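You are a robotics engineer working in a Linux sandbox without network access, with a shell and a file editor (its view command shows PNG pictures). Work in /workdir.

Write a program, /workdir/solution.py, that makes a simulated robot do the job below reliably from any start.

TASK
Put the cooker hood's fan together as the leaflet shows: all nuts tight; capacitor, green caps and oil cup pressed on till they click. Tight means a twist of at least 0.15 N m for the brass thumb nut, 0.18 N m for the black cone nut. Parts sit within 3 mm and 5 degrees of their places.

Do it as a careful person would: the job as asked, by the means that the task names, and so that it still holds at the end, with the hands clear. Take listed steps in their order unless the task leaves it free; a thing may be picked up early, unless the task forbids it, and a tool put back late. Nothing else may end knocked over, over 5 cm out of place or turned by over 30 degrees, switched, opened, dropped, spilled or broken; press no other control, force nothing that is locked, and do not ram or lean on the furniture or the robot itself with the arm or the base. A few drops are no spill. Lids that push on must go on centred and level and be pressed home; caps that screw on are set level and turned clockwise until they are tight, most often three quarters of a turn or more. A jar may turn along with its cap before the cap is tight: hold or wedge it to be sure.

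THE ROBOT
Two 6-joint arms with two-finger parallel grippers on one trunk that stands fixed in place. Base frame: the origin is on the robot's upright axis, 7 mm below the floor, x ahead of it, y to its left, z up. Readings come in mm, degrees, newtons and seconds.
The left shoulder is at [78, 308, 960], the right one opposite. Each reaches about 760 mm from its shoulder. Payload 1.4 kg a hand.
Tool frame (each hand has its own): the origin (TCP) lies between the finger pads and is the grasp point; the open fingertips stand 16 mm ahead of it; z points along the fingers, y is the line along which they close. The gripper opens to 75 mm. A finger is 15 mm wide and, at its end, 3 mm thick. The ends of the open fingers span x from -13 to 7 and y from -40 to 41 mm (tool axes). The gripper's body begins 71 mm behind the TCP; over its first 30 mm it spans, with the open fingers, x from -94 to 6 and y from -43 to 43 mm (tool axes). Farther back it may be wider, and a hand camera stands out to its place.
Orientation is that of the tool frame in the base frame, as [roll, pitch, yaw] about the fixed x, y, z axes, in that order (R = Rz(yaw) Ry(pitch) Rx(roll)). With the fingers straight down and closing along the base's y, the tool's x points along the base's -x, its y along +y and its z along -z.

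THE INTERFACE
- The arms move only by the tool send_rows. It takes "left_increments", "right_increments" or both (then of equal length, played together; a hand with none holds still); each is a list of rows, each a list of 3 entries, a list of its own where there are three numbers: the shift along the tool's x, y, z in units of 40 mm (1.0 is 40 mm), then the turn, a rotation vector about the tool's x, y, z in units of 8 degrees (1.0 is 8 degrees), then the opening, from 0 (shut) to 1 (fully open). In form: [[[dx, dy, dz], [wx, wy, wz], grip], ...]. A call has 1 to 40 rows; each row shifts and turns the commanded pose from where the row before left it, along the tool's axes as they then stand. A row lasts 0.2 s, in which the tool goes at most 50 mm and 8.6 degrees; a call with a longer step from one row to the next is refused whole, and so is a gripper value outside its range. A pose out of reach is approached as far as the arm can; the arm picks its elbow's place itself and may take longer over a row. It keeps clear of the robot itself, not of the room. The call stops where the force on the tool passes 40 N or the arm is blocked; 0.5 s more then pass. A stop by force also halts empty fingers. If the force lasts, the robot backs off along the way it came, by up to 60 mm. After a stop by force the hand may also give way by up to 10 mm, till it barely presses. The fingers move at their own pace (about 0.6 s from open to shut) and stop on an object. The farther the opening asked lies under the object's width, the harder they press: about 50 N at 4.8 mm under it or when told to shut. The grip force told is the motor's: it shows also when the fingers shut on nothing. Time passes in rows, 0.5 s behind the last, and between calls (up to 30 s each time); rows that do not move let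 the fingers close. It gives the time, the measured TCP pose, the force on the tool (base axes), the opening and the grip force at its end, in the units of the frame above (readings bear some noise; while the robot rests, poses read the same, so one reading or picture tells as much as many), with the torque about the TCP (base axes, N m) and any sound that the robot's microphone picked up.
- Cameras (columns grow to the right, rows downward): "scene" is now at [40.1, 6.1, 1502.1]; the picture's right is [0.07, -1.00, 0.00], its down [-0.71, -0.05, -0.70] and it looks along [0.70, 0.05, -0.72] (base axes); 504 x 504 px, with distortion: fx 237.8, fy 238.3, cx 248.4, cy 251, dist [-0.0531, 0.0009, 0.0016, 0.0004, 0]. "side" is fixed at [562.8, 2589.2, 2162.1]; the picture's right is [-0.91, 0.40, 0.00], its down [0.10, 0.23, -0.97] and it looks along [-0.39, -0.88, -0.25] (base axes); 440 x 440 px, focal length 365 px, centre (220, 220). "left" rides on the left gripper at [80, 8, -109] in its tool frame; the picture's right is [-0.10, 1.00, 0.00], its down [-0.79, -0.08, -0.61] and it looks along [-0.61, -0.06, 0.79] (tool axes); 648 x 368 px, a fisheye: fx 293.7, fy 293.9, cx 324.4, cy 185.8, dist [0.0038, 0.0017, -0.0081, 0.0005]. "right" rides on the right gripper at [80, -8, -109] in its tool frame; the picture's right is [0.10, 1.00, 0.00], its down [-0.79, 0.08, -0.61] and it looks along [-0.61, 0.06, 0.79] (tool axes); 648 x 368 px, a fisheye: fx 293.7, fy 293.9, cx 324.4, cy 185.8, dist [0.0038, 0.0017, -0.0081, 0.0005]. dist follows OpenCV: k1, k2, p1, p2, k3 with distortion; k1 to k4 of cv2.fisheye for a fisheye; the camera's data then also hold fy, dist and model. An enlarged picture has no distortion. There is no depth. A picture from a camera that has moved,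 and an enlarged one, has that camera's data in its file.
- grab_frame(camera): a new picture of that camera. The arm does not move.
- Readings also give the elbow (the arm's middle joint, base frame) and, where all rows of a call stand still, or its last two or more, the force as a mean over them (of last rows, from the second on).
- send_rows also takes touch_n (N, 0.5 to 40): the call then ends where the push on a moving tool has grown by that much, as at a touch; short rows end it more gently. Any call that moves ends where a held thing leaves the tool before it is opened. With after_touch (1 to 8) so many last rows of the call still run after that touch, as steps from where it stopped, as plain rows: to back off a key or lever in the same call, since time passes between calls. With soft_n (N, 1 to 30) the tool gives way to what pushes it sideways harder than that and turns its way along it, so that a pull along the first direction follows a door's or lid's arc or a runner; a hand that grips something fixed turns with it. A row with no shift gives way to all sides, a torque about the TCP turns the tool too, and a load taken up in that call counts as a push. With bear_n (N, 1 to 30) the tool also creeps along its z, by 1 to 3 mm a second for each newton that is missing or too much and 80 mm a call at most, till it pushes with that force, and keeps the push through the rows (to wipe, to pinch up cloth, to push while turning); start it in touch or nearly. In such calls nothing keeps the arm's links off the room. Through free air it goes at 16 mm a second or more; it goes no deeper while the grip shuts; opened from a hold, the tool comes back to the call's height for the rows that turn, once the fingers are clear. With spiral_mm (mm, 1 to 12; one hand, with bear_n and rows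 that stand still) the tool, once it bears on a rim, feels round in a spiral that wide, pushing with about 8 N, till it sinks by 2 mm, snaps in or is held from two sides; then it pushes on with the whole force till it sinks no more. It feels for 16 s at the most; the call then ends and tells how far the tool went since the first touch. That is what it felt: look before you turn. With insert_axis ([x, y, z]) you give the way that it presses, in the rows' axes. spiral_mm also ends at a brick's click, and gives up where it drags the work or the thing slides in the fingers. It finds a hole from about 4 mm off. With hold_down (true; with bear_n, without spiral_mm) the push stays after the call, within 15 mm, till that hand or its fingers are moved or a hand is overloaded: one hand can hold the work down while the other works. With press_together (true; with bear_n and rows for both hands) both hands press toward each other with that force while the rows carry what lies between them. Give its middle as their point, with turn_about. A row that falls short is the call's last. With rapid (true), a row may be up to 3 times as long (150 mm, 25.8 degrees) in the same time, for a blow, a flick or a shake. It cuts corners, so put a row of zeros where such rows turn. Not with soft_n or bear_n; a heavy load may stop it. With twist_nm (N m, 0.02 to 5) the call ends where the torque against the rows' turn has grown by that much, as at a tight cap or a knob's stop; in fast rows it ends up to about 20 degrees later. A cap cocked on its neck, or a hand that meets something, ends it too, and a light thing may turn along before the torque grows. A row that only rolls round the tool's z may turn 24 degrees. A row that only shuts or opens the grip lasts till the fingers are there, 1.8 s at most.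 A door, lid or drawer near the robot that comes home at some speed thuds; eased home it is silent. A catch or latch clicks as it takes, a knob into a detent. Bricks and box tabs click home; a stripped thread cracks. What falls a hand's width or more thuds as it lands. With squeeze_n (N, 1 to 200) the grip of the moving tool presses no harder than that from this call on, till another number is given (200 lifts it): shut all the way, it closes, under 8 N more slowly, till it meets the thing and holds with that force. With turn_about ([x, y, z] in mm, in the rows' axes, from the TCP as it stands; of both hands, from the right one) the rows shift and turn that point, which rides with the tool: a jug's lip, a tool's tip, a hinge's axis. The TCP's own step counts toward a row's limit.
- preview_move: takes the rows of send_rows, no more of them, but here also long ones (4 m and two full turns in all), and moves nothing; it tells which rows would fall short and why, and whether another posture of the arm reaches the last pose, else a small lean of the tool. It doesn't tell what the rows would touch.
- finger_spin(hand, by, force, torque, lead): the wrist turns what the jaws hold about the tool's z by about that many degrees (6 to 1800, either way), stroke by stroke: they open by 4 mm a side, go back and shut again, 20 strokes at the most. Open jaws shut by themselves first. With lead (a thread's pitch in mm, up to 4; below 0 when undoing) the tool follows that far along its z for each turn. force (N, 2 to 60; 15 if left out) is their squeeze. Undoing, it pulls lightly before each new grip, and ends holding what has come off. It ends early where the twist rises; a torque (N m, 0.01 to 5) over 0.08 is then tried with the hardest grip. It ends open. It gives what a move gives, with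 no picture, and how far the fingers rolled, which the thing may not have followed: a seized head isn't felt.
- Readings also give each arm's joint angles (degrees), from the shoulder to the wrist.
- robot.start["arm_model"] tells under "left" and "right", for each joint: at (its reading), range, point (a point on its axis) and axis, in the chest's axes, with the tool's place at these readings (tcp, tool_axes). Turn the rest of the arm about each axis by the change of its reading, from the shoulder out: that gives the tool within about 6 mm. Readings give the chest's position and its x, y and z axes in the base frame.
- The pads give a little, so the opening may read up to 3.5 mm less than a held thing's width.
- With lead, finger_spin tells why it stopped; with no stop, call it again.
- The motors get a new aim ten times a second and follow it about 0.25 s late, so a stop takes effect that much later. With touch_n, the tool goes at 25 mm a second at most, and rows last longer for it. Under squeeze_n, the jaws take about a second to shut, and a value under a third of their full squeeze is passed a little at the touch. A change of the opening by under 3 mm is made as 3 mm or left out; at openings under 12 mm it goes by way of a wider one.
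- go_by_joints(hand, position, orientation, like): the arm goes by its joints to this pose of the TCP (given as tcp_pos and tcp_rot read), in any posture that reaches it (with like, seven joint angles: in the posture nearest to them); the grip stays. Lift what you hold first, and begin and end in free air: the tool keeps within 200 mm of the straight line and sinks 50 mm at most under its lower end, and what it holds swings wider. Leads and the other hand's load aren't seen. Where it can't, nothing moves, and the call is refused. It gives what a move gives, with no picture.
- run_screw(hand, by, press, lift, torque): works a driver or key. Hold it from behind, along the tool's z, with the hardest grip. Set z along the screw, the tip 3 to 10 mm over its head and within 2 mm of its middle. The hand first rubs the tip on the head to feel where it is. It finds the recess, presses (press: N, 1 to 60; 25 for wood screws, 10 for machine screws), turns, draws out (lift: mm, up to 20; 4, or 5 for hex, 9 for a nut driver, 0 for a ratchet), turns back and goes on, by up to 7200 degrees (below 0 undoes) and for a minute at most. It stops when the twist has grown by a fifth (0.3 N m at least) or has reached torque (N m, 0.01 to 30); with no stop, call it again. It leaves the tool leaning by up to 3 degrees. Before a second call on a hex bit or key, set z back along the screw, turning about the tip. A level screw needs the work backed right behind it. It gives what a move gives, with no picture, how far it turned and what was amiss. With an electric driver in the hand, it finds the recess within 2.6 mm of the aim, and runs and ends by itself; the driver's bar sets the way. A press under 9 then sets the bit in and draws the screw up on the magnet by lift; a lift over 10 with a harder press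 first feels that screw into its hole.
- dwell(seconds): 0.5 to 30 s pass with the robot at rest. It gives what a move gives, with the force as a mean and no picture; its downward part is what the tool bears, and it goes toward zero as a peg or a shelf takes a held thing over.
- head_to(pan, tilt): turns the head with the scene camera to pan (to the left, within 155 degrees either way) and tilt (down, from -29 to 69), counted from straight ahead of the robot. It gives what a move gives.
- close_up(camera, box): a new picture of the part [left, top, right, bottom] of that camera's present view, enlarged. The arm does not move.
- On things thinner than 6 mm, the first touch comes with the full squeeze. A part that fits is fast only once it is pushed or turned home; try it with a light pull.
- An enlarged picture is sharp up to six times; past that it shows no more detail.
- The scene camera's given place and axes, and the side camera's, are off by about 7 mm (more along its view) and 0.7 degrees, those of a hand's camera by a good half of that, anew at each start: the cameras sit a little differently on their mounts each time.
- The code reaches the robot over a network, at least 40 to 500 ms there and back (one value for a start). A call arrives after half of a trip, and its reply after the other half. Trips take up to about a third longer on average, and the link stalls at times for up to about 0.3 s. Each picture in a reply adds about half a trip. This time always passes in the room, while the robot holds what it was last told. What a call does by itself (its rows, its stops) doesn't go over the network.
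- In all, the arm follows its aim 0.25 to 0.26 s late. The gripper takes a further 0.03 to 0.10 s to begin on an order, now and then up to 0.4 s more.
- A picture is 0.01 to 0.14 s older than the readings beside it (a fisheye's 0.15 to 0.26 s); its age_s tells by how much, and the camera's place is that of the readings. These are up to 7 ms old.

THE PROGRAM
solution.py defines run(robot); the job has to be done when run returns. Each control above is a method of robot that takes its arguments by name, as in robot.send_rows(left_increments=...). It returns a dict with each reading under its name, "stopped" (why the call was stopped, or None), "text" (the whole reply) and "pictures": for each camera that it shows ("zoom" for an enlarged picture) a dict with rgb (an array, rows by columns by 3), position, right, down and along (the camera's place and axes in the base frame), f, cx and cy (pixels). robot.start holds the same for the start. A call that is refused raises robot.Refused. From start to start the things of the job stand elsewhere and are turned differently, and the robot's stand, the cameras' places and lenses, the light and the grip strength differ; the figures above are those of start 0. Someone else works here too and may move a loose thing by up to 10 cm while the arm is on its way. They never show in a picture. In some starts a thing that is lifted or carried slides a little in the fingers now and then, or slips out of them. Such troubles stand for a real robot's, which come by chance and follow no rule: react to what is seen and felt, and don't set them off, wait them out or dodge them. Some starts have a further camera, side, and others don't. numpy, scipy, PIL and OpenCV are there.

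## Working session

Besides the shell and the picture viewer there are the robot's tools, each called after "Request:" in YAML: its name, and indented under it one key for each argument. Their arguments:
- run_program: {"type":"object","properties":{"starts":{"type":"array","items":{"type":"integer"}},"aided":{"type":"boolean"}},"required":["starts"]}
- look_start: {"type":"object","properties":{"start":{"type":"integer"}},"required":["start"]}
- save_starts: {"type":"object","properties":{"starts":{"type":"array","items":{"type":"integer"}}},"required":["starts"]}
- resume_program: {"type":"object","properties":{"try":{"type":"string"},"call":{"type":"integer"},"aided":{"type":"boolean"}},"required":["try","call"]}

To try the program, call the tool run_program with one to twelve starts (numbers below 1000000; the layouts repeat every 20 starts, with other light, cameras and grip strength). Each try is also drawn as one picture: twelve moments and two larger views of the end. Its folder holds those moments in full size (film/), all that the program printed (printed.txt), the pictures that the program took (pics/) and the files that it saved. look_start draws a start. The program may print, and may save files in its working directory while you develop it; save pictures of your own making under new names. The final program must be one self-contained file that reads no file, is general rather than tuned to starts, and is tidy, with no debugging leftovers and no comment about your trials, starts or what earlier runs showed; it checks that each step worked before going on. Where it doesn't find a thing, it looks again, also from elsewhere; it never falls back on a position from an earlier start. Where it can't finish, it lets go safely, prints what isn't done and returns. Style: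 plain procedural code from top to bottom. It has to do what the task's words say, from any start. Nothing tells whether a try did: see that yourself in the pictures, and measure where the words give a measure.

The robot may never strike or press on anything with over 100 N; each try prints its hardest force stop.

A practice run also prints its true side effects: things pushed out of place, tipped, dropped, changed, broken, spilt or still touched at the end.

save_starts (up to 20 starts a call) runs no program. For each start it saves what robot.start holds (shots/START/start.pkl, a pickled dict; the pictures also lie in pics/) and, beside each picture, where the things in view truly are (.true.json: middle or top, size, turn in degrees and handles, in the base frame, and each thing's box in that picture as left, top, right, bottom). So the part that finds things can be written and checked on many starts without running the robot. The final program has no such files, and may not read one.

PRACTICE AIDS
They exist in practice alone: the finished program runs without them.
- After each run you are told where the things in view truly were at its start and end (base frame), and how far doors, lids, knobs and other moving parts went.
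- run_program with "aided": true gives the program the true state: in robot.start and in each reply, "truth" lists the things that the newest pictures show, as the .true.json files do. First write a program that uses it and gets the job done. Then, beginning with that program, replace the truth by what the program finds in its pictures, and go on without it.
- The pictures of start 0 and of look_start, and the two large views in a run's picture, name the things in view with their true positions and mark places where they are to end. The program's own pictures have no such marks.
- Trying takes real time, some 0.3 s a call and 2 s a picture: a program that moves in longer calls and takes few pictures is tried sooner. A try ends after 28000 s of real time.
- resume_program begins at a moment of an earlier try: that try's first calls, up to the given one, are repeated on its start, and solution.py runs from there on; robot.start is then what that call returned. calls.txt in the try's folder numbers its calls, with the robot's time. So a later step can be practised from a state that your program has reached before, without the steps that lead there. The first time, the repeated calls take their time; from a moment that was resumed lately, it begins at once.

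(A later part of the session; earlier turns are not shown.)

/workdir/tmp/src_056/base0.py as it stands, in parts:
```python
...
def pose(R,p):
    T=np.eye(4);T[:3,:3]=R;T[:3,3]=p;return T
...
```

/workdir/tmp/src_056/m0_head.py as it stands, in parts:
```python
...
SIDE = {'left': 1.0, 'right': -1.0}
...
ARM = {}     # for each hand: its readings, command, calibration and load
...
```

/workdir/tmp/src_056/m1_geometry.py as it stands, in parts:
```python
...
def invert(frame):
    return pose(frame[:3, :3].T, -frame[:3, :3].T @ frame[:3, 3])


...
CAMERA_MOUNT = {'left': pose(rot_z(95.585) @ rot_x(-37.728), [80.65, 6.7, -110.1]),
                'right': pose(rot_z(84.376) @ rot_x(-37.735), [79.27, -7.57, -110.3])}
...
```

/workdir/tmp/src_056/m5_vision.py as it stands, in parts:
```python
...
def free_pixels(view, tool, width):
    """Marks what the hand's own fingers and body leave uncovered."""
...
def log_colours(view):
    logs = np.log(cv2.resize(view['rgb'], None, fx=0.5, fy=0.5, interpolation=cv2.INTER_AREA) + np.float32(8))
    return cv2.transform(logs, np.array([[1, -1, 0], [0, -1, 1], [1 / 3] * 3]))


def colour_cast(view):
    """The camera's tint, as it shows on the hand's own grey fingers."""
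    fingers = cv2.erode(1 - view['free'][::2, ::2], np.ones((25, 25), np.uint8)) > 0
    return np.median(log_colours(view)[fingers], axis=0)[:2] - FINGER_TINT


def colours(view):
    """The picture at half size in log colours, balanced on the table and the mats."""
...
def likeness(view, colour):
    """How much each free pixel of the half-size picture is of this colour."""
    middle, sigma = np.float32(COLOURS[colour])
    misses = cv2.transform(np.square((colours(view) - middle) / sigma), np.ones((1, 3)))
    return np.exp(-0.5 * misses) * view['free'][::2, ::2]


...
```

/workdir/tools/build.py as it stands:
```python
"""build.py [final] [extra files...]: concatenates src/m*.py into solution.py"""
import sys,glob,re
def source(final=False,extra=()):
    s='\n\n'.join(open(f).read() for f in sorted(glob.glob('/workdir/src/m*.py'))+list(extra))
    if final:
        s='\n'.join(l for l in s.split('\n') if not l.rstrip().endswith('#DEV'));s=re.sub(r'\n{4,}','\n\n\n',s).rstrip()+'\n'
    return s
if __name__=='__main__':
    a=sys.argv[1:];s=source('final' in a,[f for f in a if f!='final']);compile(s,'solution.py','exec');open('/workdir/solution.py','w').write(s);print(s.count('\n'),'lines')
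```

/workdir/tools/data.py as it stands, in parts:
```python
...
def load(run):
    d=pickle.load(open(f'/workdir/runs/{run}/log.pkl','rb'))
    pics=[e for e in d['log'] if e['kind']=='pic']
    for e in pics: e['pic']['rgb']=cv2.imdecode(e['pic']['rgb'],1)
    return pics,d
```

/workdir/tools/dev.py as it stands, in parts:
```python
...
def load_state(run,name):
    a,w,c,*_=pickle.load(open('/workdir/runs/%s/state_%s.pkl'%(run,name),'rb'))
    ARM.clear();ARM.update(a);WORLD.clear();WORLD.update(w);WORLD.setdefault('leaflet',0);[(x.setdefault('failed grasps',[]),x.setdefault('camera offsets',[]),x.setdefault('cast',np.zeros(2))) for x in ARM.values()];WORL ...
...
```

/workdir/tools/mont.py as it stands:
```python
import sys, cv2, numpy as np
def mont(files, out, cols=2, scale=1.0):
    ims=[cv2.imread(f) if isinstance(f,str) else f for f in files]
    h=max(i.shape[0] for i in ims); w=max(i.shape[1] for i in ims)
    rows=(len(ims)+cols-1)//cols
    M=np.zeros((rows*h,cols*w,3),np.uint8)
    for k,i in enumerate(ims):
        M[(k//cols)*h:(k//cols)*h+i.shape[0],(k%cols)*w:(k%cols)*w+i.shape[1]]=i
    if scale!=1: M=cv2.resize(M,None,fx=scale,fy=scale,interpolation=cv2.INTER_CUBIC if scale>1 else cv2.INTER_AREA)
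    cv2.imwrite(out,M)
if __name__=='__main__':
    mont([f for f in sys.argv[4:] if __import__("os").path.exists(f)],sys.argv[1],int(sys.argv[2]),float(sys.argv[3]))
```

Request:
run_program:
  starts: [223,224,227,228,230,233,234,237,238,240,245,251]

```text
start 223: the program ran to its end; ended at 2289 s after 1173 calls; force stops 0; side effects: none; picture: runs/056_start223/film.png
truly, at the start (base frame, mm): fan back plate middle [514.0, 86.0, 797.0], turned -86.0 degrees; fan motor middle [363.0, -159.0, 779.0], turned 54.0 degrees; rubber mount middle [311.0, 231.0, 742.0], turned -85.0 degrees; rubber mount middle [491.0, 231.0, 748.0], turned 179.0 degrees; rubber mount middle [430.0, 564.0, 738.0], turned 95.0 degrees; white shaft spacer middle [575.0, -246.0, 748.0], turned 101.0 degrees; fan impeller middle [582.0, -157.0, 763.0], turned -90.0 degrees; fan housing middle [510.0, 423.0, 803.0], turned -88.0 degrees; grease guard middle [679.0, -361.0, 760.0], turned 36.0 degrees; brass thumb nut middle [340.0, 375.0, 751.0], turned -24.0 degrees; brass thumb nut middle [384.0, 581.0, 741.0], turned 109.0 degrees; brass thumb nut middle [321.0, 445.0, 751.0], turned -129.0 degrees; black cone nut middle [408.0, -418.0, 752.0], turned -64.0 degrees; green push cap middle [356.0, 274.0, 751.0], turned 123.0 degrees; green push cap middle [602.0, 274.0, 751.0], turned -16.0 degrees; green push cap middle [337.0, 323.0, 751.0], turned -105.0 degrees
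truly, at the end (base frame, mm): fan back plate middle [416.0, 59.0, 797.0], turned -95.0 degrees; fan motor middle [406.0, 45.0, 793.0], turned 145.0 degrees; rubber mount middle [477.0, 54.0, 750.0], turned -39.0 degrees; rubber mount middle [381.0, 8.0, 750.0], turned 107.0 degrees; rubber mount middle [389.0, 115.0, 750.0], turned 2.0 degrees; white shaft spacer middle [416.0, 57.0, 796.0], turned 77.0 degrees; fan impeller middle [415.0, 58.0, 823.0], turned -67.0 degrees; fan housing middle [414.0, 59.0, 805.0], turned -95.0 degrees; grease guard middle [415.0, 59.0, 879.0], turned 90.0 degrees; brass thumb nut middle [478.0, 53.0, 769.0], turned -34.0 degrees; brass thumb nut middle [390.0, 115.0, 769.0], turned 11.0 degrees; brass thumb nut middle [381.0, 8.0, 769.0], turned -147.0 degrees; black cone nut middle [415.0, 58.0, 835.0], turned -59.0 degrees; green push cap middle [458.0, 149.0, 862.0], turned 59.0 degrees; green push cap middle [316.0, 67.0, 862.0], turned -48.0 degrees; green push cap middle [443.0, -38.0, 862.0], turned -170.0 degrees
All parts are on. The thumb nuts and the cone nut took 0.28, 0.33, 0.40, 0.80 N m.
All push fits clicked.

start 224: the program ran to its end; ended at 2667 s after 1312 calls; force stops 0; side effects: none; picture: runs/056_start224/film.png
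truly, at the start (base frame, mm): fan back plate middle [502.0, 215.0, 799.0], turned -79.0 degrees; fan motor middle [458.0, -35.0, 780.0], turned -78.0 degrees; rubber mount middle [292.0, 313.0, 740.0], turned -115.0 degrees; rubber mount middle [279.0, 372.0, 740.0], turned 106.0 degrees; rubber mount middle [306.0, 464.0, 750.0], turned -78.0 degrees; white shaft spacer middle [415.0, -289.0, 740.0], turned -166.0 degrees; fan impeller middle [626.0, 11.0, 765.0], turned -78.0 degrees; fan housing middle [454.0, 565.0, 805.0], turned -78.0 degrees; grease guard middle [704.0, -121.0, 765.0], turned 97.0 degrees; brass thumb nut middle [295.0, 517.0, 753.0], turned -78.0 degrees; brass thumb nut middle [284.0, 568.0, 753.0], turned -78.0 degrees; brass thumb nut middle [274.0, 619.0, 753.0], turned -78.0 degrees; black cone nut middle [427.0, -154.0, 759.0], turned 32.0 degrees; green push cap middle [365.0, 369.0, 753.0], turned 93.0 degrees; green push cap middle [479.0, 338.0, 743.0], turned -5.0 degrees; green push cap middle [452.0, 433.0, 753.0], turned 52.0 degrees
truly, at the end (base frame, mm): fan back plate middle [425.0, 178.0, 799.0], turned -78.0 degrees; fan motor middle [440.0, 181.0, 794.0], turned -78.0 degrees; rubber mount middle [383.0, 225.0, 752.0], turned -178.0 degrees; rubber mount middle [486.0, 190.0, 752.0], turned 27.0 degrees; rubber mount middle [406.0, 120.0, 752.0], turned 152.0 degrees; white shaft spacer middle [425.0, 178.0, 797.0], turned -126.0 degrees; fan impeller middle [425.0, 178.0, 824.0], turned -85.0 degrees; fan housing middle [423.0, 178.0, 807.0], turned -79.0 degrees; grease guard middle [424.0, 178.0, 881.0], turned 108.0 degrees; brass thumb nut middle [384.0, 225.0, 771.0], turned 123.0 degrees; brass thumb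 nut middle [406.0, 120.0, 771.0], turned -109.0 degrees; brass thumb nut middle [486.0, 191.0, 771.0], turned -160.0 degrees; black cone nut middle [425.0, 178.0, 836.0], turned 47.0 degrees; green push cap middle [477.0, 93.0, 863.0], turned 28.0 degrees; green push cap middle [440.0, 277.0, 863.0], turned -103.0 degrees; green push cap middle [327.0, 158.0, 863.0], turned 11.0 degrees
All parts are on. The thumb nuts and the cone nut took 0.35, 0.49, 0.38, 0.40 N m.
All push fits clicked.

start 227: the program ran to its end; ended at 2364 s after 1190 calls; force stops 0; side effects: none; picture: runs/056_start227/film.png
truly, at the start (base frame, mm): fan back plate middle [581.0, -62.0, 802.0], turned -99.0 degrees; fan motor middle [464.0, -303.0, 783.0], turned -45.0 degrees; rubber mount middle [417.0, 285.0, 746.0], turned 85.0 degrees; rubber mount middle [423.0, 113.0, 753.0], turned 141.0 degrees; rubber mount middle [475.0, 286.0, 753.0], turned 176.0 degrees; white shaft spacer middle [360.0, -454.0, 746.0], turned -75.0 degrees; fan impeller middle [629.0, -284.0, 768.0], turned -94.0 degrees; fan housing middle [620.0, 288.0, 808.0], turned -94.0 degrees; grease guard middle [619.0, -484.0, 768.0], turned 102.0 degrees; brass thumb nut middle [462.0, 437.0, 747.0], turned -92.0 degrees; brass thumb nut middle [474.0, 350.0, 756.0], turned 131.0 degrees; brass thumb nut middle [531.0, 453.0, 746.0], turned -22.0 degrees; black cone nut middle [502.0, -535.0, 756.0], turned -41.0 degrees; green push cap middle [453.0, 199.0, 756.0], turned -71.0 degrees; green push cap middle [408.0, 183.0, 746.0], turned 53.0 degrees; brown oil cup middle [412.0, -532.0, 757.0], turned -107.0 degrees
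truly, at the end (base frame, mm): fan back plate middle [482.0, -37.0, 802.0], turned -93.0 degrees; fan motor middle [475.0, -24.0, 797.0], turned 27.0 degrees; rubber mount middle [454.0, 19.0, 755.0], turned -76.0 degrees; rubber mount middle [543.0, -41.0, 755.0], turned 109.0 degrees; rubber mount middle [448.0, -89.0, 755.0], turned 93.0 degrees; white shaft spacer middle [482.0, -38.0, 801.0], turned 63.0 degrees; fan impeller middle [482.0, -38.0, 828.0], turned -57.0 degrees; fan housing middle [481.0, -37.0, 810.0], turned -94.0 degrees; grease guard middle [482.0, -38.0, 884.0], turned 163.0 degrees; brass thumb nut middle [544.0, -41.0, 774.0], turned 158.0 degrees; brass thumb nut middle [455.0, 18.0, 774.0], turned 23.0 degrees; brass thumb nut middle [448.0, -89.0, 774.0], turned -130.0 degrees; black cone nut middle [482.0, -38.0, 840.0], turned 1.0 degrees; green push cap middle [522.0, 55.0, 866.0], turned -72.0 degrees; green push cap middle [511.0, -133.0, 866.0], turned 46.0 degrees; green push cap middle [383.0, -31.0, 866.0], turned 75.0 degrees
All parts are on. The thumb nuts and the cone nut took 0.53, 0.46, 0.49, 0.53 N m.
All push fits clicked.

start 228: the program ran to its end; ended at 2213 s after 1241 calls; force stops 0; side effects: none; picture: runs/056_start228/film.png
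truly, at the start (base frame, mm): fan back plate middle [521.0, 174.0, 808.0], turned 179.0 degrees; fan motor middle [419.0, -76.0, 789.0], turned -92.0 degrees; rubber mount middle [364.0, 300.0, 749.0], turned -126.0 degrees; rubber mount middle [630.0, 329.0, 759.0], turned -10.0 degrees; rubber mount middle [405.0, 453.0, 759.0], turned -91.0 degrees; white shaft spacer middle [494.0, -171.0, 759.0], turned 177.0 degrees; fan impeller middle [581.0, -54.0, 774.0], turned 15.0 degrees; fan housing middle [577.0, 561.0, 814.0], turned 75.0 degrees; grease guard middle [492.0, -326.0, 772.0], turned 82.0 degrees; brass thumb nut middle [406.0, 507.0, 762.0], turned -91.0 degrees; brass thumb nut middle [407.0, 559.0, 762.0], turned -91.0 degrees; brass thumb nut middle [393.0, 641.0, 762.0], turned 137.0 degrees; black cone nut middle [434.0, -187.0, 768.0], turned -92.0 degrees; green push cap middle [484.0, 355.0, 762.0], turned -91.0 degrees; green push cap middle [366.0, 584.0, 752.0], turned 47.0 degrees; green push cap middle [676.0, 329.0, 762.0], turned -121.0 degrees
truly, at the end (base frame, mm): fan back plate middle [440.0, 144.0, 808.0], turned 175.0 degrees; fan motor middle [454.0, 150.0, 803.0], turned -65.0 degrees; rubber mount middle [434.0, 82.0, 761.0], turned -157.0 degrees; rubber mount middle [388.0, 180.0, 761.0], turned -34.0 degrees; rubber mount middle [495.0, 170.0, 761.0], turned -118.0 degrees; white shaft spacer middle [439.0, 143.0, 807.0], turned -147.0 degrees; fan impeller middle [440.0, 144.0, 834.0], turned 19.0 degrees; fan housing middle [439.0, 146.0, 816.0], turned 175.0 degrees; grease guard middle [439.0, 144.0, 890.0], turned 165.0 degrees; brass thumb nut middle [496.0, 170.0, 780.0], turned -72.0 degrees; brass thumb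 nut middle [434.0, 82.0, 780.0], turned -17.0 degrees; black cone nut middle [439.0, 144.0, 846.0], turned -75.0 degrees; green push cap middle [530.0, 101.0, 872.0], turned -113.0 degrees; green push cap middle [343.0, 118.0, 872.0], turned 27.0 degrees; green push cap middle [449.0, 244.0, 872.0], turned -141.0 degrees; brown oil cup middle [439.0, 144.0, 911.0], turned 174.0 degrees
All parts are on. The thumb nuts and the cone nut took 0.42, 0.58, 0.37, 0.36 N m.
All push fits clicked.

start 230: the program ran to its end; ended at 2384 s after 1282 calls; force stops 0; side effects: none; picture: runs/056_start230/film.png
truly, at the start (base frame, mm): fan back plate middle [537.0, -28.0, 814.0], turned -100.0 degrees; fan motor middle [352.0, -245.0, 795.0], turned 23.0 degrees; rubber mount middle [362.0, 135.0, 755.0], turned -99.0 degrees; rubber mount middle [366.0, 193.0, 759.0], turned 65.0 degrees; rubber mount middle [530.0, 327.0, 765.0], turned -158.0 degrees; white shaft spacer middle [301.0, -373.0, 755.0], turned 27.0 degrees; fan impeller middle [585.0, -270.0, 780.0], turned -171.0 degrees; fan housing middle [689.0, 355.0, 820.0], turned -175.0 degrees; grease guard middle [576.0, -464.0, 780.0], turned -131.0 degrees; brass thumb nut middle [479.0, 266.0, 768.0], turned 158.0 degrees; brass thumb nut middle [430.0, 456.0, 768.0], turned -138.0 degrees; brass thumb nut middle [526.0, 368.0, 768.0], turned 86.0 degrees; black cone nut middle [359.0, -369.0, 774.0], turned -56.0 degrees; green push cap middle [616.0, 183.0, 768.0], turned -125.0 degrees; green push cap middle [447.0, 221.0, 768.0], turned 50.0 degrees; green push cap middle [519.0, 242.0, 768.0], turned -13.0 degrees
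truly, at the end (base frame, mm): fan back plate middle [438.0, -6.0, 814.0], turned -92.0 degrees; fan motor middle [430.0, 9.0, 809.0], turned 28.0 degrees; rubber mount middle [500.0, -7.0, 767.0], turned -43.0 degrees; rubber mount middle [408.0, 49.0, 767.0], turned 36.0 degrees; rubber mount middle [406.0, -58.0, 767.0], turned 36.0 degrees; white shaft spacer middle [437.0, -5.0, 813.0], turned 128.0 degrees; fan impeller middle [437.0, -5.0, 840.0], turned -126.0 degrees; fan housing middle [436.0, -6.0, 822.0], turned -91.0 degrees; grease guard middle [437.0, -7.0, 896.0], turned -71.0 degrees; brass thumb nut middle [409.0, 49.0, 786.0], turned 137.0 degrees; brass thumb nut middle [406.0, -58.0, 786.0], turned -102.0 degrees; black cone nut middle [438.0, -5.0, 852.0], turned -24.0 degrees; green push cap middle [338.0, -3.0, 878.0], turned -142.0 degrees; green push cap middle [470.0, -100.0, 878.0], turned 18.0 degrees; green push cap middle [475.0, 87.0, 878.0], turned -60.0 degrees; brown oil cup middle [437.0, -7.0, 916.0], turned -73.0 degrees
All parts are on. The thumb nuts and the cone nut took 0.26, 0.20, 0.30, 0.33 N m.
All push fits clicked.

start 233: the program ran to its end; ended at 2916 s after 1339 calls; force stops 0; side effects: none; picture: runs/056_start233/film.png
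truly, at the start (base frame, mm): fan back plate middle [554.0, -70.0, 801.0], turned -97.0 degrees; fan motor middle [347.0, -257.0, 783.0], turned 58.0 degrees; rubber mount middle [361.0, 113.0, 742.0], turned -29.0 degrees; rubber mount middle [501.0, 76.0, 745.0], turned 172.0 degrees; rubber mount middle [420.0, 224.0, 752.0], turned -97.0 degrees; white shaft spacer middle [529.0, -458.0, 752.0], turned 73.0 degrees; fan impeller middle [556.0, -304.0, 767.0], turned 160.0 degrees; fan housing middle [618.0, 368.0, 807.0], turned -44.0 degrees; grease guard middle [621.0, -527.0, 764.0], turned 84.0 degrees; brass thumb nut middle [427.0, 278.0, 755.0], turned -97.0 degrees; brass thumb nut middle [417.0, 346.0, 755.0], turned 83.0 degrees; brass thumb nut middle [428.0, 397.0, 755.0], turned -64.0 degrees; black cone nut middle [526.0, -516.0, 761.0], turned 174.0 degrees; green push cap middle [522.0, 143.0, 755.0], turned -169.0 degrees; green push cap middle [594.0, 152.0, 755.0], turned 127.0 degrees; green push cap middle [569.0, 70.0, 744.0], turned 170.0 degrees
truly, at the end (base frame, mm): fan back plate middle [442.0, -41.0, 801.0], turned -96.0 degrees; fan motor middle [432.0, -55.0, 797.0], turned 144.0 degrees; rubber mount middle [503.0, -48.0, 754.0], turned -21.0 degrees; rubber mount middle [405.0, -92.0, 754.0], turned 46.0 degrees; rubber mount middle [417.0, 16.0, 754.0], turned -116.0 degrees; white shaft spacer middle [441.0, -42.0, 800.0], turned 111.0 degrees; fan impeller middle [442.0, -42.0, 827.0], turned -176.0 degrees; fan housing middle [440.0, -41.0, 809.0], turned -96.0 degrees; grease guard middle [442.0, -42.0, 883.0], turned 128.0 degrees; brass thumb nut middle [406.0, -91.0, 773.0], turned -143.0 degrees; brass thumb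 nut middle [504.0, -48.0, 773.0], turned 42.0 degrees; brass thumb nut middle [417.0, 16.0, 773.0], turned -129.0 degrees; black cone nut middle [442.0, -42.0, 839.0], turned -154.0 degrees; green push cap middle [466.0, -138.0, 865.0], turned 171.0 degrees; green push cap middle [487.0, 48.0, 865.0], turned 110.0 degrees; green push cap middle [343.0, -30.0, 867.0], turned 160.0 degrees
All parts are on. The thumb nuts and the cone nut took 0.33, 0.31, 0.27, 0.78 N m.
Pressed down, but with no click heard: green cap.

start 234: the program ran to its end; ended at 2434 s after 1171 calls; force stops 0; side effects: none; picture: runs/056_start234/film.png
truly, at the start (base frame, mm): fan back plate middle [447.0, 201.0, 808.0], turned -82.0 degrees; fan motor middle [409.0, -7.0, 790.0], turned -84.0 degrees; rubber mount middle [407.0, 401.0, 759.0], turned 37.0 degrees; rubber mount middle [601.0, 393.0, 759.0], turned -27.0 degrees; rubber mount middle [367.0, 482.0, 759.0], turned -116.0 degrees; white shaft spacer middle [335.0, -115.0, 749.0], turned 165.0 degrees; fan impeller middle [589.0, -17.0, 774.0], turned -85.0 degrees; fan housing middle [590.0, 589.0, 814.0], turned 88.0 degrees; grease guard middle [609.0, -186.0, 774.0], turned -85.0 degrees; brass thumb nut middle [306.0, 557.0, 762.0], turned 61.0 degrees; brass thumb nut middle [295.0, 687.0, 752.0], turned -17.0 degrees; brass thumb nut middle [399.0, 679.0, 752.0], turned 11.0 degrees; black cone nut middle [516.0, -139.0, 768.0], turned -23.0 degrees; green push cap middle [296.0, 357.0, 752.0], turned 1.0 degrees; green push cap middle [490.0, 433.0, 762.0], turned 13.0 degrees; green push cap middle [461.0, 350.0, 762.0], turned -177.0 degrees
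truly, at the end (base frame, mm): fan back plate middle [415.0, 188.0, 808.0], turned -91.0 degrees; fan motor middle [430.0, 188.0, 804.0], turned -91.0 degrees; rubber mount middle [384.0, 243.0, 761.0], turned -9.0 degrees; rubber mount middle [383.0, 136.0, 761.0], turned -39.0 degrees; rubber mount middle [477.0, 187.0, 761.0], turned -172.0 degrees; white shaft spacer middle [414.0, 189.0, 807.0], turned 147.0 degrees; fan impeller middle [415.0, 189.0, 834.0], turned -55.0 degrees; fan housing middle [413.0, 189.0, 816.0], turned -91.0 degrees; grease guard middle [414.0, 189.0, 890.0], turned -13.0 degrees; brass thumb nut middle [477.0, 188.0, 780.0], turned -16.0 degrees; brass thumb nut middle [384.0, 242.0, 780.0], turned -75.0 degrees; brass thumb nut middle [383.0, 135.0, 780.0], turned -53.0 degrees; black cone nut middle [415.0, 189.0, 846.0], turned 6.0 degrees; green push cap middle [448.0, 94.0, 873.0], turned -115.0 degrees; green push cap middle [315.0, 189.0, 873.0], turned -26.0 degrees; green push cap middle [450.0, 282.0, 873.0], turned 157.0 degrees
All parts are on. The thumb nuts and the cone nut took 0.42, 0.46, 0.32, 0.59 N m.
All push fits clicked.

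start 237: the program ran to its end; ended at 2431 s after 1280 calls; force stops 0; side effects: none; picture: runs/056_start237/film.png
truly, at the start (base frame, mm): fan back plate middle [567.0, -41.0, 809.0], turned -99.0 degrees; fan motor middle [422.0, -270.0, 790.0], turned -95.0 degrees; rubber mount middle [524.0, 168.0, 760.0], turned 116.0 degrees; rubber mount middle [362.0, 275.0, 750.0], turned 147.0 degrees; rubber mount middle [406.0, 455.0, 750.0], turned -132.0 degrees; white shaft spacer middle [487.0, -375.0, 760.0], turned -165.0 degrees; fan impeller middle [597.0, -275.0, 775.0], turned -95.0 degrees; fan housing middle [572.0, 302.0, 815.0], turned -93.0 degrees; grease guard middle [634.0, -476.0, 775.0], turned 118.0 degrees; brass thumb nut middle [406.0, 295.0, 763.0], turned -93.0 degrees; brass thumb nut middle [416.0, 245.0, 763.0], turned -167.0 degrees; brass thumb nut middle [496.0, 459.0, 753.0], turned 72.0 degrees; black cone nut middle [392.0, -400.0, 769.0], turned -88.0 degrees; green push cap middle [443.0, 118.0, 763.0], turned 88.0 degrees; green push cap middle [370.0, 341.0, 753.0], turned -8.0 degrees; green push cap middle [676.0, 120.0, 763.0], turned -163.0 degrees
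truly, at the end (base frame, mm): fan back plate middle [457.0, -19.0, 809.0], turned -94.0 degrees; fan motor middle [472.0, -21.0, 804.0], turned -94.0 degrees; rubber mount middle [421.0, -69.0, 762.0], turned 48.0 degrees; rubber mount middle [518.0, -23.0, 762.0], turned 122.0 degrees; rubber mount middle [429.0, 37.0, 762.0], turned 126.0 degrees; white shaft spacer middle [456.0, -20.0, 807.0], turned -130.0 degrees; fan impeller middle [456.0, -20.0, 834.0], turned -59.0 degrees; fan housing middle [455.0, -18.0, 817.0], turned -95.0 degrees; grease guard middle [456.0, -20.0, 891.0], turned 171.0 degrees; brass thumb nut middle [518.0, -23.0, 780.0], turned -137.0 degrees; brass thumb nut middle [430.0, 37.0, 781.0], turned 171.0 degrees; brass thumb nut middle [422.0, -70.0, 781.0], turned -25.0 degrees; black cone nut middle [456.0, -19.0, 846.0], turned -59.0 degrees; green push cap middle [498.0, 72.0, 873.0], turned 147.0 degrees; green push cap middle [483.0, -115.0, 873.0], turned -62.0 degrees; green push cap middle [357.0, -11.0, 873.0], turned 172.0 degrees
All parts are on. The thumb nuts and the cone nut took 0.35, 0.45, 0.34, 0.75 N m.
All push fits clicked.

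start 238: the program ran to its end; ended at 2152 s after 1122 calls; force stops 0; side effects: none; picture: runs/056_start238/film.png
truly, at the start (base frame, mm): fan back plate middle [454.0, 269.0, 813.0], turned -82.0 degrees; fan motor middle [324.0, 7.0, 795.0], turned -86.0 degrees; rubber mount middle [296.0, 470.0, 764.0], turned -146.0 degrees; rubber mount middle [237.0, 305.0, 754.0], turned -124.0 degrees; rubber mount middle [267.0, 734.0, 754.0], turned 107.0 degrees; white shaft spacer middle [396.0, -169.0, 764.0], turned 45.0 degrees; fan impeller middle [540.0, 47.0, 779.0], turned -83.0 degrees; fan housing middle [520.0, 657.0, 819.0], turned 74.0 degrees; grease guard middle [613.0, -184.0, 777.0], turned -9.0 degrees; brass thumb nut middle [254.0, 541.0, 767.0], turned 33.0 degrees; brass thumb nut middle [252.0, 623.0, 767.0], turned -83.0 degrees; brass thumb nut middle [231.0, 706.0, 767.0], turned -36.0 degrees; black cone nut middle [305.0, -207.0, 763.0], turned -145.0 degrees; green push cap middle [539.0, 454.0, 767.0], turned -75.0 degrees; green push cap middle [277.0, 408.0, 767.0], turned 3.0 degrees; green push cap middle [312.0, 420.0, 767.0], turned -61.0 degrees
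truly, at the end (base frame, mm): fan back plate middle [406.0, 241.0, 813.0], turned -79.0 degrees; fan motor middle [421.0, 244.0, 809.0], turned -79.0 degrees; rubber mount middle [386.0, 182.0, 766.0], turned -162.0 degrees; rubber mount middle [466.0, 253.0, 766.0], turned 145.0 degrees; rubber mount middle [365.0, 287.0, 766.0], turned 11.0 degrees; white shaft spacer middle [405.0, 241.0, 812.0], turned 65.0 degrees; fan impeller middle [405.0, 241.0, 839.0], turned -70.0 degrees; fan housing middle [404.0, 241.0, 821.0], turned -79.0 degrees; grease guard middle [405.0, 241.0, 895.0], turned 81.0 degrees; brass thumb nut middle [387.0, 182.0, 785.0], turned -18.0 degrees; brass thumb nut middle [365.0, 287.0, 785.0], turned -163.0 degrees; brass thumb nut middle [467.0, 253.0, 785.0], turned -123.0 degrees; black cone nut middle [406.0, 241.0, 851.0], turned -113.0 degrees; green push cap middle [308.0, 221.0, 878.0], turned -109.0 degrees; green push cap middle [459.0, 156.0, 878.0], turned -140.0 degrees; green push cap middle [421.0, 340.0, 878.0], turned -97.0 degrees
All parts are on. The thumb nuts and the cone nut took 0.47, 0.32, 0.35, 0.79 N m.
All push fits clicked.

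start 240: the program ran to its end; ended at 2553 s after 1228 calls; force stops 0; side effects: none; picture: runs/056_start240/film.png
truly, at the start (base frame, mm): fan back plate middle [544.0, 72.0, 800.0], turned -88.0 degrees; fan motor middle [473.0, -179.0, 782.0], turned -84.0 degrees; rubber mount middle [342.0, 222.0, 741.0], turned -1.0 degrees; rubber mount middle [308.0, 516.0, 741.0], turned 102.0 degrees; rubber mount middle [396.0, 344.0, 751.0], turned 98.0 degrees; white shaft spacer middle [420.0, -320.0, 751.0], turned -28.0 degrees; fan impeller middle [618.0, -148.0, 766.0], turned 107.0 degrees; fan housing middle [526.0, 424.0, 806.0], turned -84.0 degrees; grease guard middle [686.0, -360.0, 766.0], turned -135.0 degrees; brass thumb nut middle [357.0, 481.0, 754.0], turned -172.0 degrees; brass thumb nut middle [444.0, 562.0, 744.0], turned -107.0 degrees; brass thumb nut middle [380.0, 442.0, 754.0], turned 92.0 degrees; black cone nut middle [416.0, -430.0, 754.0], turned -109.0 degrees; green push cap middle [408.0, 195.0, 743.0], turned 5.0 degrees; green push cap middle [638.0, 298.0, 754.0], turned -145.0 degrees; green push cap middle [320.0, 377.0, 744.0], turned 121.0 degrees
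truly, at the end (base frame, mm): fan back plate middle [445.0, 42.0, 800.0], turned -88.0 degrees; fan motor middle [460.0, 42.0, 796.0], turned -88.0 degrees; rubber mount middle [417.0, -13.0, 753.0], turned -65.0 degrees; rubber mount middle [506.0, 44.0, 753.0], turned 83.0 degrees; rubber mount middle [411.0, 95.0, 753.0], turned 102.0 degrees; white shaft spacer middle [444.0, 41.0, 799.0], turned 24.0 degrees; fan impeller middle [444.0, 41.0, 826.0], turned 114.0 degrees; fan housing middle [442.0, 43.0, 808.0], turned -88.0 degrees; grease guard middle [444.0, 41.0, 882.0], turned -88.0 degrees; brass thumb nut middle [507.0, 45.0, 772.0], turned 120.0 degrees; brass thumb nut middle [416.0, -13.0, 772.0], turned -149.0 degrees; brass thumb nut middle [412.0, 95.0, 772.0], turned -90.0 degrees; black cone nut middle [444.0, 42.0, 838.0], turned -7.0 degrees; green push cap middle [475.0, 137.0, 864.0], turned -90.0 degrees; green push cap middle [345.0, 38.0, 864.0], turned -180.0 degrees; green push cap middle [483.0, -50.0, 864.0], turned 27.0 degrees
All parts are on. The thumb nuts and the cone nut took 0.35, 0.36, 0.38, 0.55 N m.
All push fits clicked.

start 245: the program ran to its end; ended at 1906 s after 959 calls; force stops 0; side effects: none; picture: runs/056_start245/film.png
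truly, at the start (base frame, mm): fan back plate middle [427.0, 80.0, 804.0], turned 100.0 degrees; fan motor middle [375.0, -165.0, 786.0], turned -81.0 degrees; rubber mount middle [179.0, 528.0, 745.0], turned 58.0 degrees; rubber mount middle [293.0, 225.0, 755.0], turned -69.0 degrees; rubber mount middle [275.0, 390.0, 755.0], turned 38.0 degrees; white shaft spacer middle [399.0, -352.0, 755.0], turned -63.0 degrees; fan impeller middle [547.0, -102.0, 770.0], turned -83.0 degrees; fan housing middle [444.0, 504.0, 810.0], turned 4.0 degrees; grease guard middle [663.0, -328.0, 767.0], turned -171.0 degrees; brass thumb nut middle [259.0, 539.0, 748.0], turned -57.0 degrees; brass thumb nut middle [236.0, 436.0, 758.0], turned -82.0 degrees; brass thumb nut middle [297.0, 469.0, 758.0], turned -120.0 degrees; black cone nut middle [333.0, -290.0, 764.0], turned 166.0 degrees; green push cap middle [581.0, 257.0, 747.0], turned 89.0 degrees; green push cap middle [323.0, 278.0, 758.0], turned 114.0 degrees; green push cap middle [450.0, 292.0, 758.0], turned 19.0 degrees
truly, at the end (base frame, mm): fan back plate middle [406.0, 63.0, 804.0], turned 103.0 degrees; fan motor middle [410.0, 77.0, 800.0], turned -17.0 degrees; rubber mount middle [345.0, 48.0, 757.0], turned -147.0 degrees; rubber mount middle [424.0, 122.0, 757.0], turned 5.0 degrees; rubber mount middle [447.0, 18.0, 757.0], turned -55.0 degrees; white shaft spacer middle [399.0, -352.0, 755.0], turned -63.0 degrees; fan impeller middle [547.0, -102.0, 770.0], turned -83.0 degrees; fan housing middle [444.0, 504.0, 810.0], turned 4.0 degrees; grease guard middle [663.0, -328.0, 767.0], turned -171.0 degrees; brass thumb nut middle [448.0, 17.0, 776.0], turned 146.0 degrees; brass thumb nut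 middle [346.0, 49.0, 776.0], turned 133.0 degrees; brass thumb nut middle [424.0, 122.0, 776.0], turned 31.0 degrees; black cone nut middle [333.0, -290.0, 764.0], turned 166.0 degrees; green push cap middle [581.0, 257.0, 747.0], turned 89.0 degrees; green push cap middle [323.0, 278.0, 758.0], turned 114.0 degrees; green push cap middle [450.0, 292.0, 758.0], turned 19.0 degrees
Stopped: the spacer could not be put on. Not done: spacer, impeller, cone nut, housing, green cap, green cap, green cap, grease guard, oil cup.

start 251: the program ran to its end; ended at 2442 s after 1311 calls; force stops 0; side effects: none; picture: runs/056_start251/film.png
truly, at the start (base frame, mm): fan back plate middle [542.0, -40.0, 808.0], turned -99.0 degrees; fan motor middle [435.0, -270.0, 790.0], turned 13.0 degrees; rubber mount middle [488.0, 137.0, 759.0], turned -62.0 degrees; rubber mount middle [469.0, 191.0, 759.0], turned -40.0 degrees; rubber mount middle [469.0, 246.0, 759.0], turned 125.0 degrees; white shaft spacer middle [445.0, -374.0, 759.0], turned 137.0 degrees; fan impeller middle [616.0, -272.0, 774.0], turned -94.0 degrees; fan housing middle [649.0, 368.0, 814.0], turned -91.0 degrees; grease guard middle [647.0, -471.0, 774.0], turned -7.0 degrees; brass thumb nut middle [467.0, 459.0, 752.0], turned -9.0 degrees; brass thumb nut middle [452.0, 291.0, 762.0], turned -156.0 degrees; brass thumb nut middle [505.0, 381.0, 762.0], turned 171.0 degrees; black cone nut middle [526.0, -392.0, 768.0], turned 108.0 degrees; green push cap middle [623.0, 193.0, 762.0], turned 93.0 degrees; green push cap middle [559.0, 222.0, 762.0], turned 119.0 degrees; green push cap middle [729.0, 198.0, 762.0], turned 121.0 degrees
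truly, at the end (base frame, mm): fan back plate middle [485.0, -26.0, 808.0], turned -97.0 degrees; fan motor middle [479.0, -12.0, 804.0], turned 22.0 degrees; rubber mount middle [447.0, -74.0, 761.0], turned -47.0 degrees; rubber mount middle [460.0, 32.0, 761.0], turned -60.0 degrees; white shaft spacer middle [485.0, -27.0, 807.0], turned -171.0 degrees; fan impeller middle [485.0, -27.0, 834.0], turned -77.0 degrees; fan housing middle [483.0, -25.0, 816.0], turned -97.0 degrees; grease guard middle [484.0, -27.0, 890.0], turned 44.0 degrees; brass thumb nut middle [461.0, 31.0, 780.0], turned -100.0 degrees; brass thumb nut middle [547.0, -34.0, 780.0], turned 162.0 degrees; brass thumb nut middle [448.0, -75.0, 780.0], turned 175.0 degrees; black cone nut middle [485.0, -26.0, 846.0], turned 131.0 degrees; green push cap middle [531.0, 63.0, 873.0], turned 104.0 degrees; green push cap middle [507.0, -123.0, 873.0], turned 84.0 degrees; green push cap middle [386.0, -13.0, 873.0], turned 84.0 degrees; brown oil cup middle [484.0, -27.0, 911.0], turned 175.0 degrees
All parts are on. The thumb nuts and the cone nut took 0.26, 0.26, 0.27, 0.53 N m.
All push fits clicked.
```

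```bash
cd /workdir && sync && cd runs/056_start245 && wc -l calls.txt && sed -n '700,712p' calls.txt | cut -c1-200; ls pics | wc -l; ls pics | tail -3
```

```text
959 calls.txt
700 1499.1 s send_rows
701 1499.2 s close_up
702 1502.9 s send_rows
703 1505.9 s send_rows
704 1506.0 s close_up
705 1509.0 s send_rows
706 1509.1 s close_up
707 1512.5 s send_rows
708 1512.7 s close_up
709 1516.1 s send_rows
710 1516.2 s close_up
711 1519.6 s send_rows
712 1523.8 s send_rows
664
997_zoom.png
999_zoom.json
999_zoom.png
```

```bash
cd /workdir/runs/056_start245 && awk 'NR>=560{c=($4=="close_up")?"P":($4=="send_rows"?"r":"G"); printf "%s",c; if(NR%100==0)printf " %d\n",NR}' calls.txt; echo; ls pics | grep zoom.png | sort -n | wc -l; F=$(ls pics | grep zoom.png | sort -n | tail -130 | head -24 | sed 's#^#pics/#'); echo $F | sed 's/pics\///g; s/_zoom.png//g'; python3 ../../tools/mont.py /workdir/tmp/m.png 6 0.33 $F
```

```text
rrrrrrrrrrrrrrrPrrrPrrrPrPrrPrrPrrPPrPrrr 600
rrrrrrPPrrPrrrrrPPrPPrPrrrrrrrPrrrrrrPrrrrrrPrrrrrrrrrrrrPrrrPrPrPrPrrPrPrPrPrrPrPrPrPrPrPrPrrPrPrPr 700
PrrPrPrPrPrrPrPrPrPrrPPrPrPrPrPrPPrPrGGrGGrrGGrGGrGGPrPrGGrGGrGGrGGrGGrGGPrGGrrPrPrPrPrPrrPrPrPrPrPr 800
PrPrPrPrPrPrrPrPrPrPrPrPrPrPrPrPrPrPrPrPrPPPrPrPrPPrPrPrPrPrPrPrPrPrPPrPrPrPrPrPrPrPrPrrPrPrPrPrPrPr 900
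PrPrPrPrPrrPrPrPrPrPrPrPrPrPrPrPrPrPrPrPrPrPrPrPrPrPrPrPrPr
328
717 721 723 726 728 731 733 735 737 740 742 744 746 748 750 752 755 757 759 761 765 767 769 771
```

```bash
cd /workdir/runs/056_start245 && F=$(ls pics | grep zoom.png | sort -n | tail -138 | head -48 | sed 's#^#pics/#'); echo $F | sed 's/pics\///g; s/_zoom.png//g'; python3 ../../tools/mont.py /workdir/tmp/m.png 8 0.28 $F; cat pics/717_zoom.json
```

```text
674 675 677 678 680 688 696 704 717 721 723 726 728 731 733 735 737 740 742 744 746 748 750 752 755 757 759 761 765 767 769 771 774 776 778 780 783 784 786 788 790 792 794 795 797 815 817 836
{"position": [364.8, 27.9, 869.5], "right": [-0.8134, 0.5762, 0.0798], "down": [0.3864, 0.4327, 0.8145], "along": [0.4347, 0.6934, -0.5746], "f": 1306.7, "cx": 335.5, "cy": 443.2, "age_s": 0.187}
```

View /workdir/tmp/m.png

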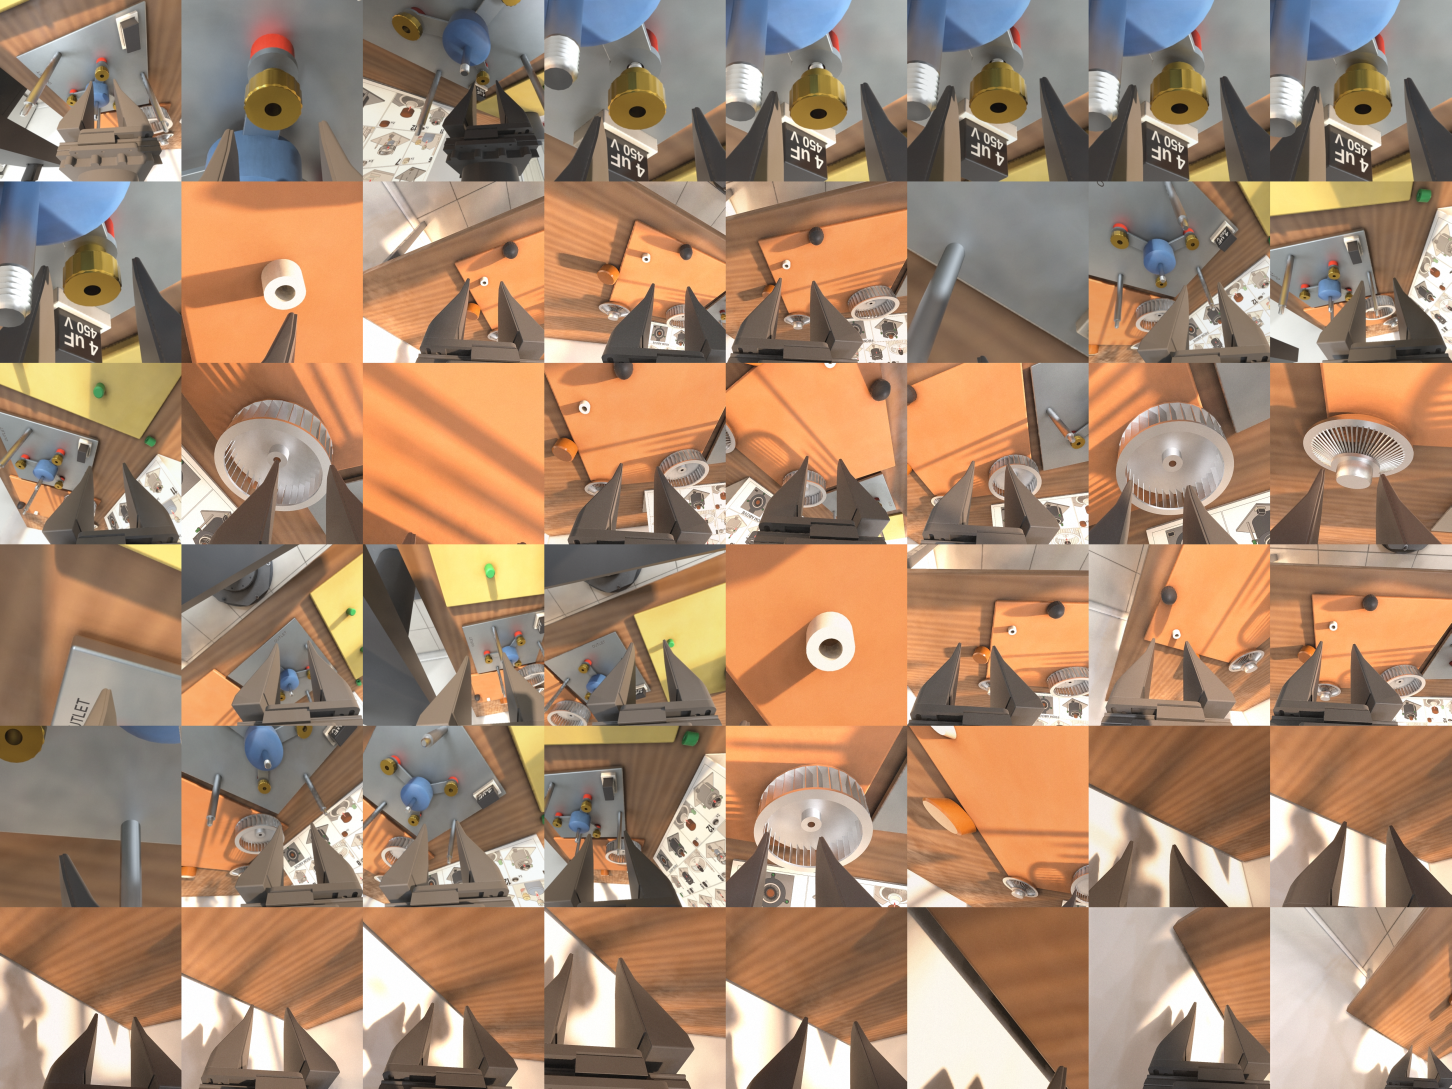

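```bash
cd /workdir/tools && cat > u74.py <<'EOF'
from dev import *
load_state('055_start225','7')
def pic(run,n,hand,width=75):
    j=json.load(open('/workdir/runs/%s/pics/%03d_zoom.json'%(run,n)))
    v={'rgb':cv2.imread('/workdir/runs/%s/pics/%03d_zoom.png'%(run,n))[...,::-1].copy(),'focal':j['f'],'centre':np.array([j['cx'],j['cy']])-.5,'hand':hand,'n':n}
    v['camera']=pose(np.array([j['right'],j['down'],j['along']]).T,j['position'])
    v['free']=free_pixels(v,v['camera']@invert(CAMERA_MOUNT[hand]),width);return v
if __name__=='__main__':
    run='056_start245'
    ns=sorted(int(os.path.basename(f)[:-9]) for f in glob.glob('/workdir/runs/%s/pics/*_zoom.png'%run))
    for n,h in zip(ns,SIDE):ARM[h]['cast']=colour_cast(pic(run,n,h));print(n,h,ARM[h]['cast'])
    for n,pts in ((721,[(335,400),(380,315),(500,200),(150,370)]),(765,[(330,380),(390,270),(550,200),(150,520)])):
        v=pic(run,n,'right');c=colours(v);l=log_colours(v);print(n,'balance',(l-c)[0,0],v['rgb'].shape)
        for x,y in pts:print('  ',v['rgb'][y,x],c[y//2,x//2],likeness(v,'white')[y//2,x//2])
EOF
python3 u74.py; python3 mont.py ../tmp/m.png 4 0.5 ../runs/056_start245/pics/{721,765,723,726}_zoom.png $(ls ../runs/056_start245/pics/0[01]*zoom.png | head -4)
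```

```text
4 left [-0.01  0.  ]
10 right [0.02 0.  ]
721 balance [ 0.03  0.   -0.08] (648, 648, 3)
   [164 144 121] [ 0.06 -0.14  5.29] 0.5821991
   [254 241 202] [ 0.02 -0.17  5.56] 0.26204422
   [251 169 107] [ 0.35 -0.43  5.25] 1.1267031e-10
   [171 109  70] [ 0.39 -0.42  4.86] 1.9739867e-12
765 balance [ 0.04 -0.   -0.2 ] (648, 648, 3)
   [254 245 227] [-0.01 -0.08  5.71] 0.28288525
   [252 246 240] [-0.01 -0.02  5.74] 0.18883923
   [246 155  93] [ 0.4  -0.47  5.28] 1.1564118e-13
   [175 111  74] [ 0.39 -0.4   4.98] 2.2487434e-11
```

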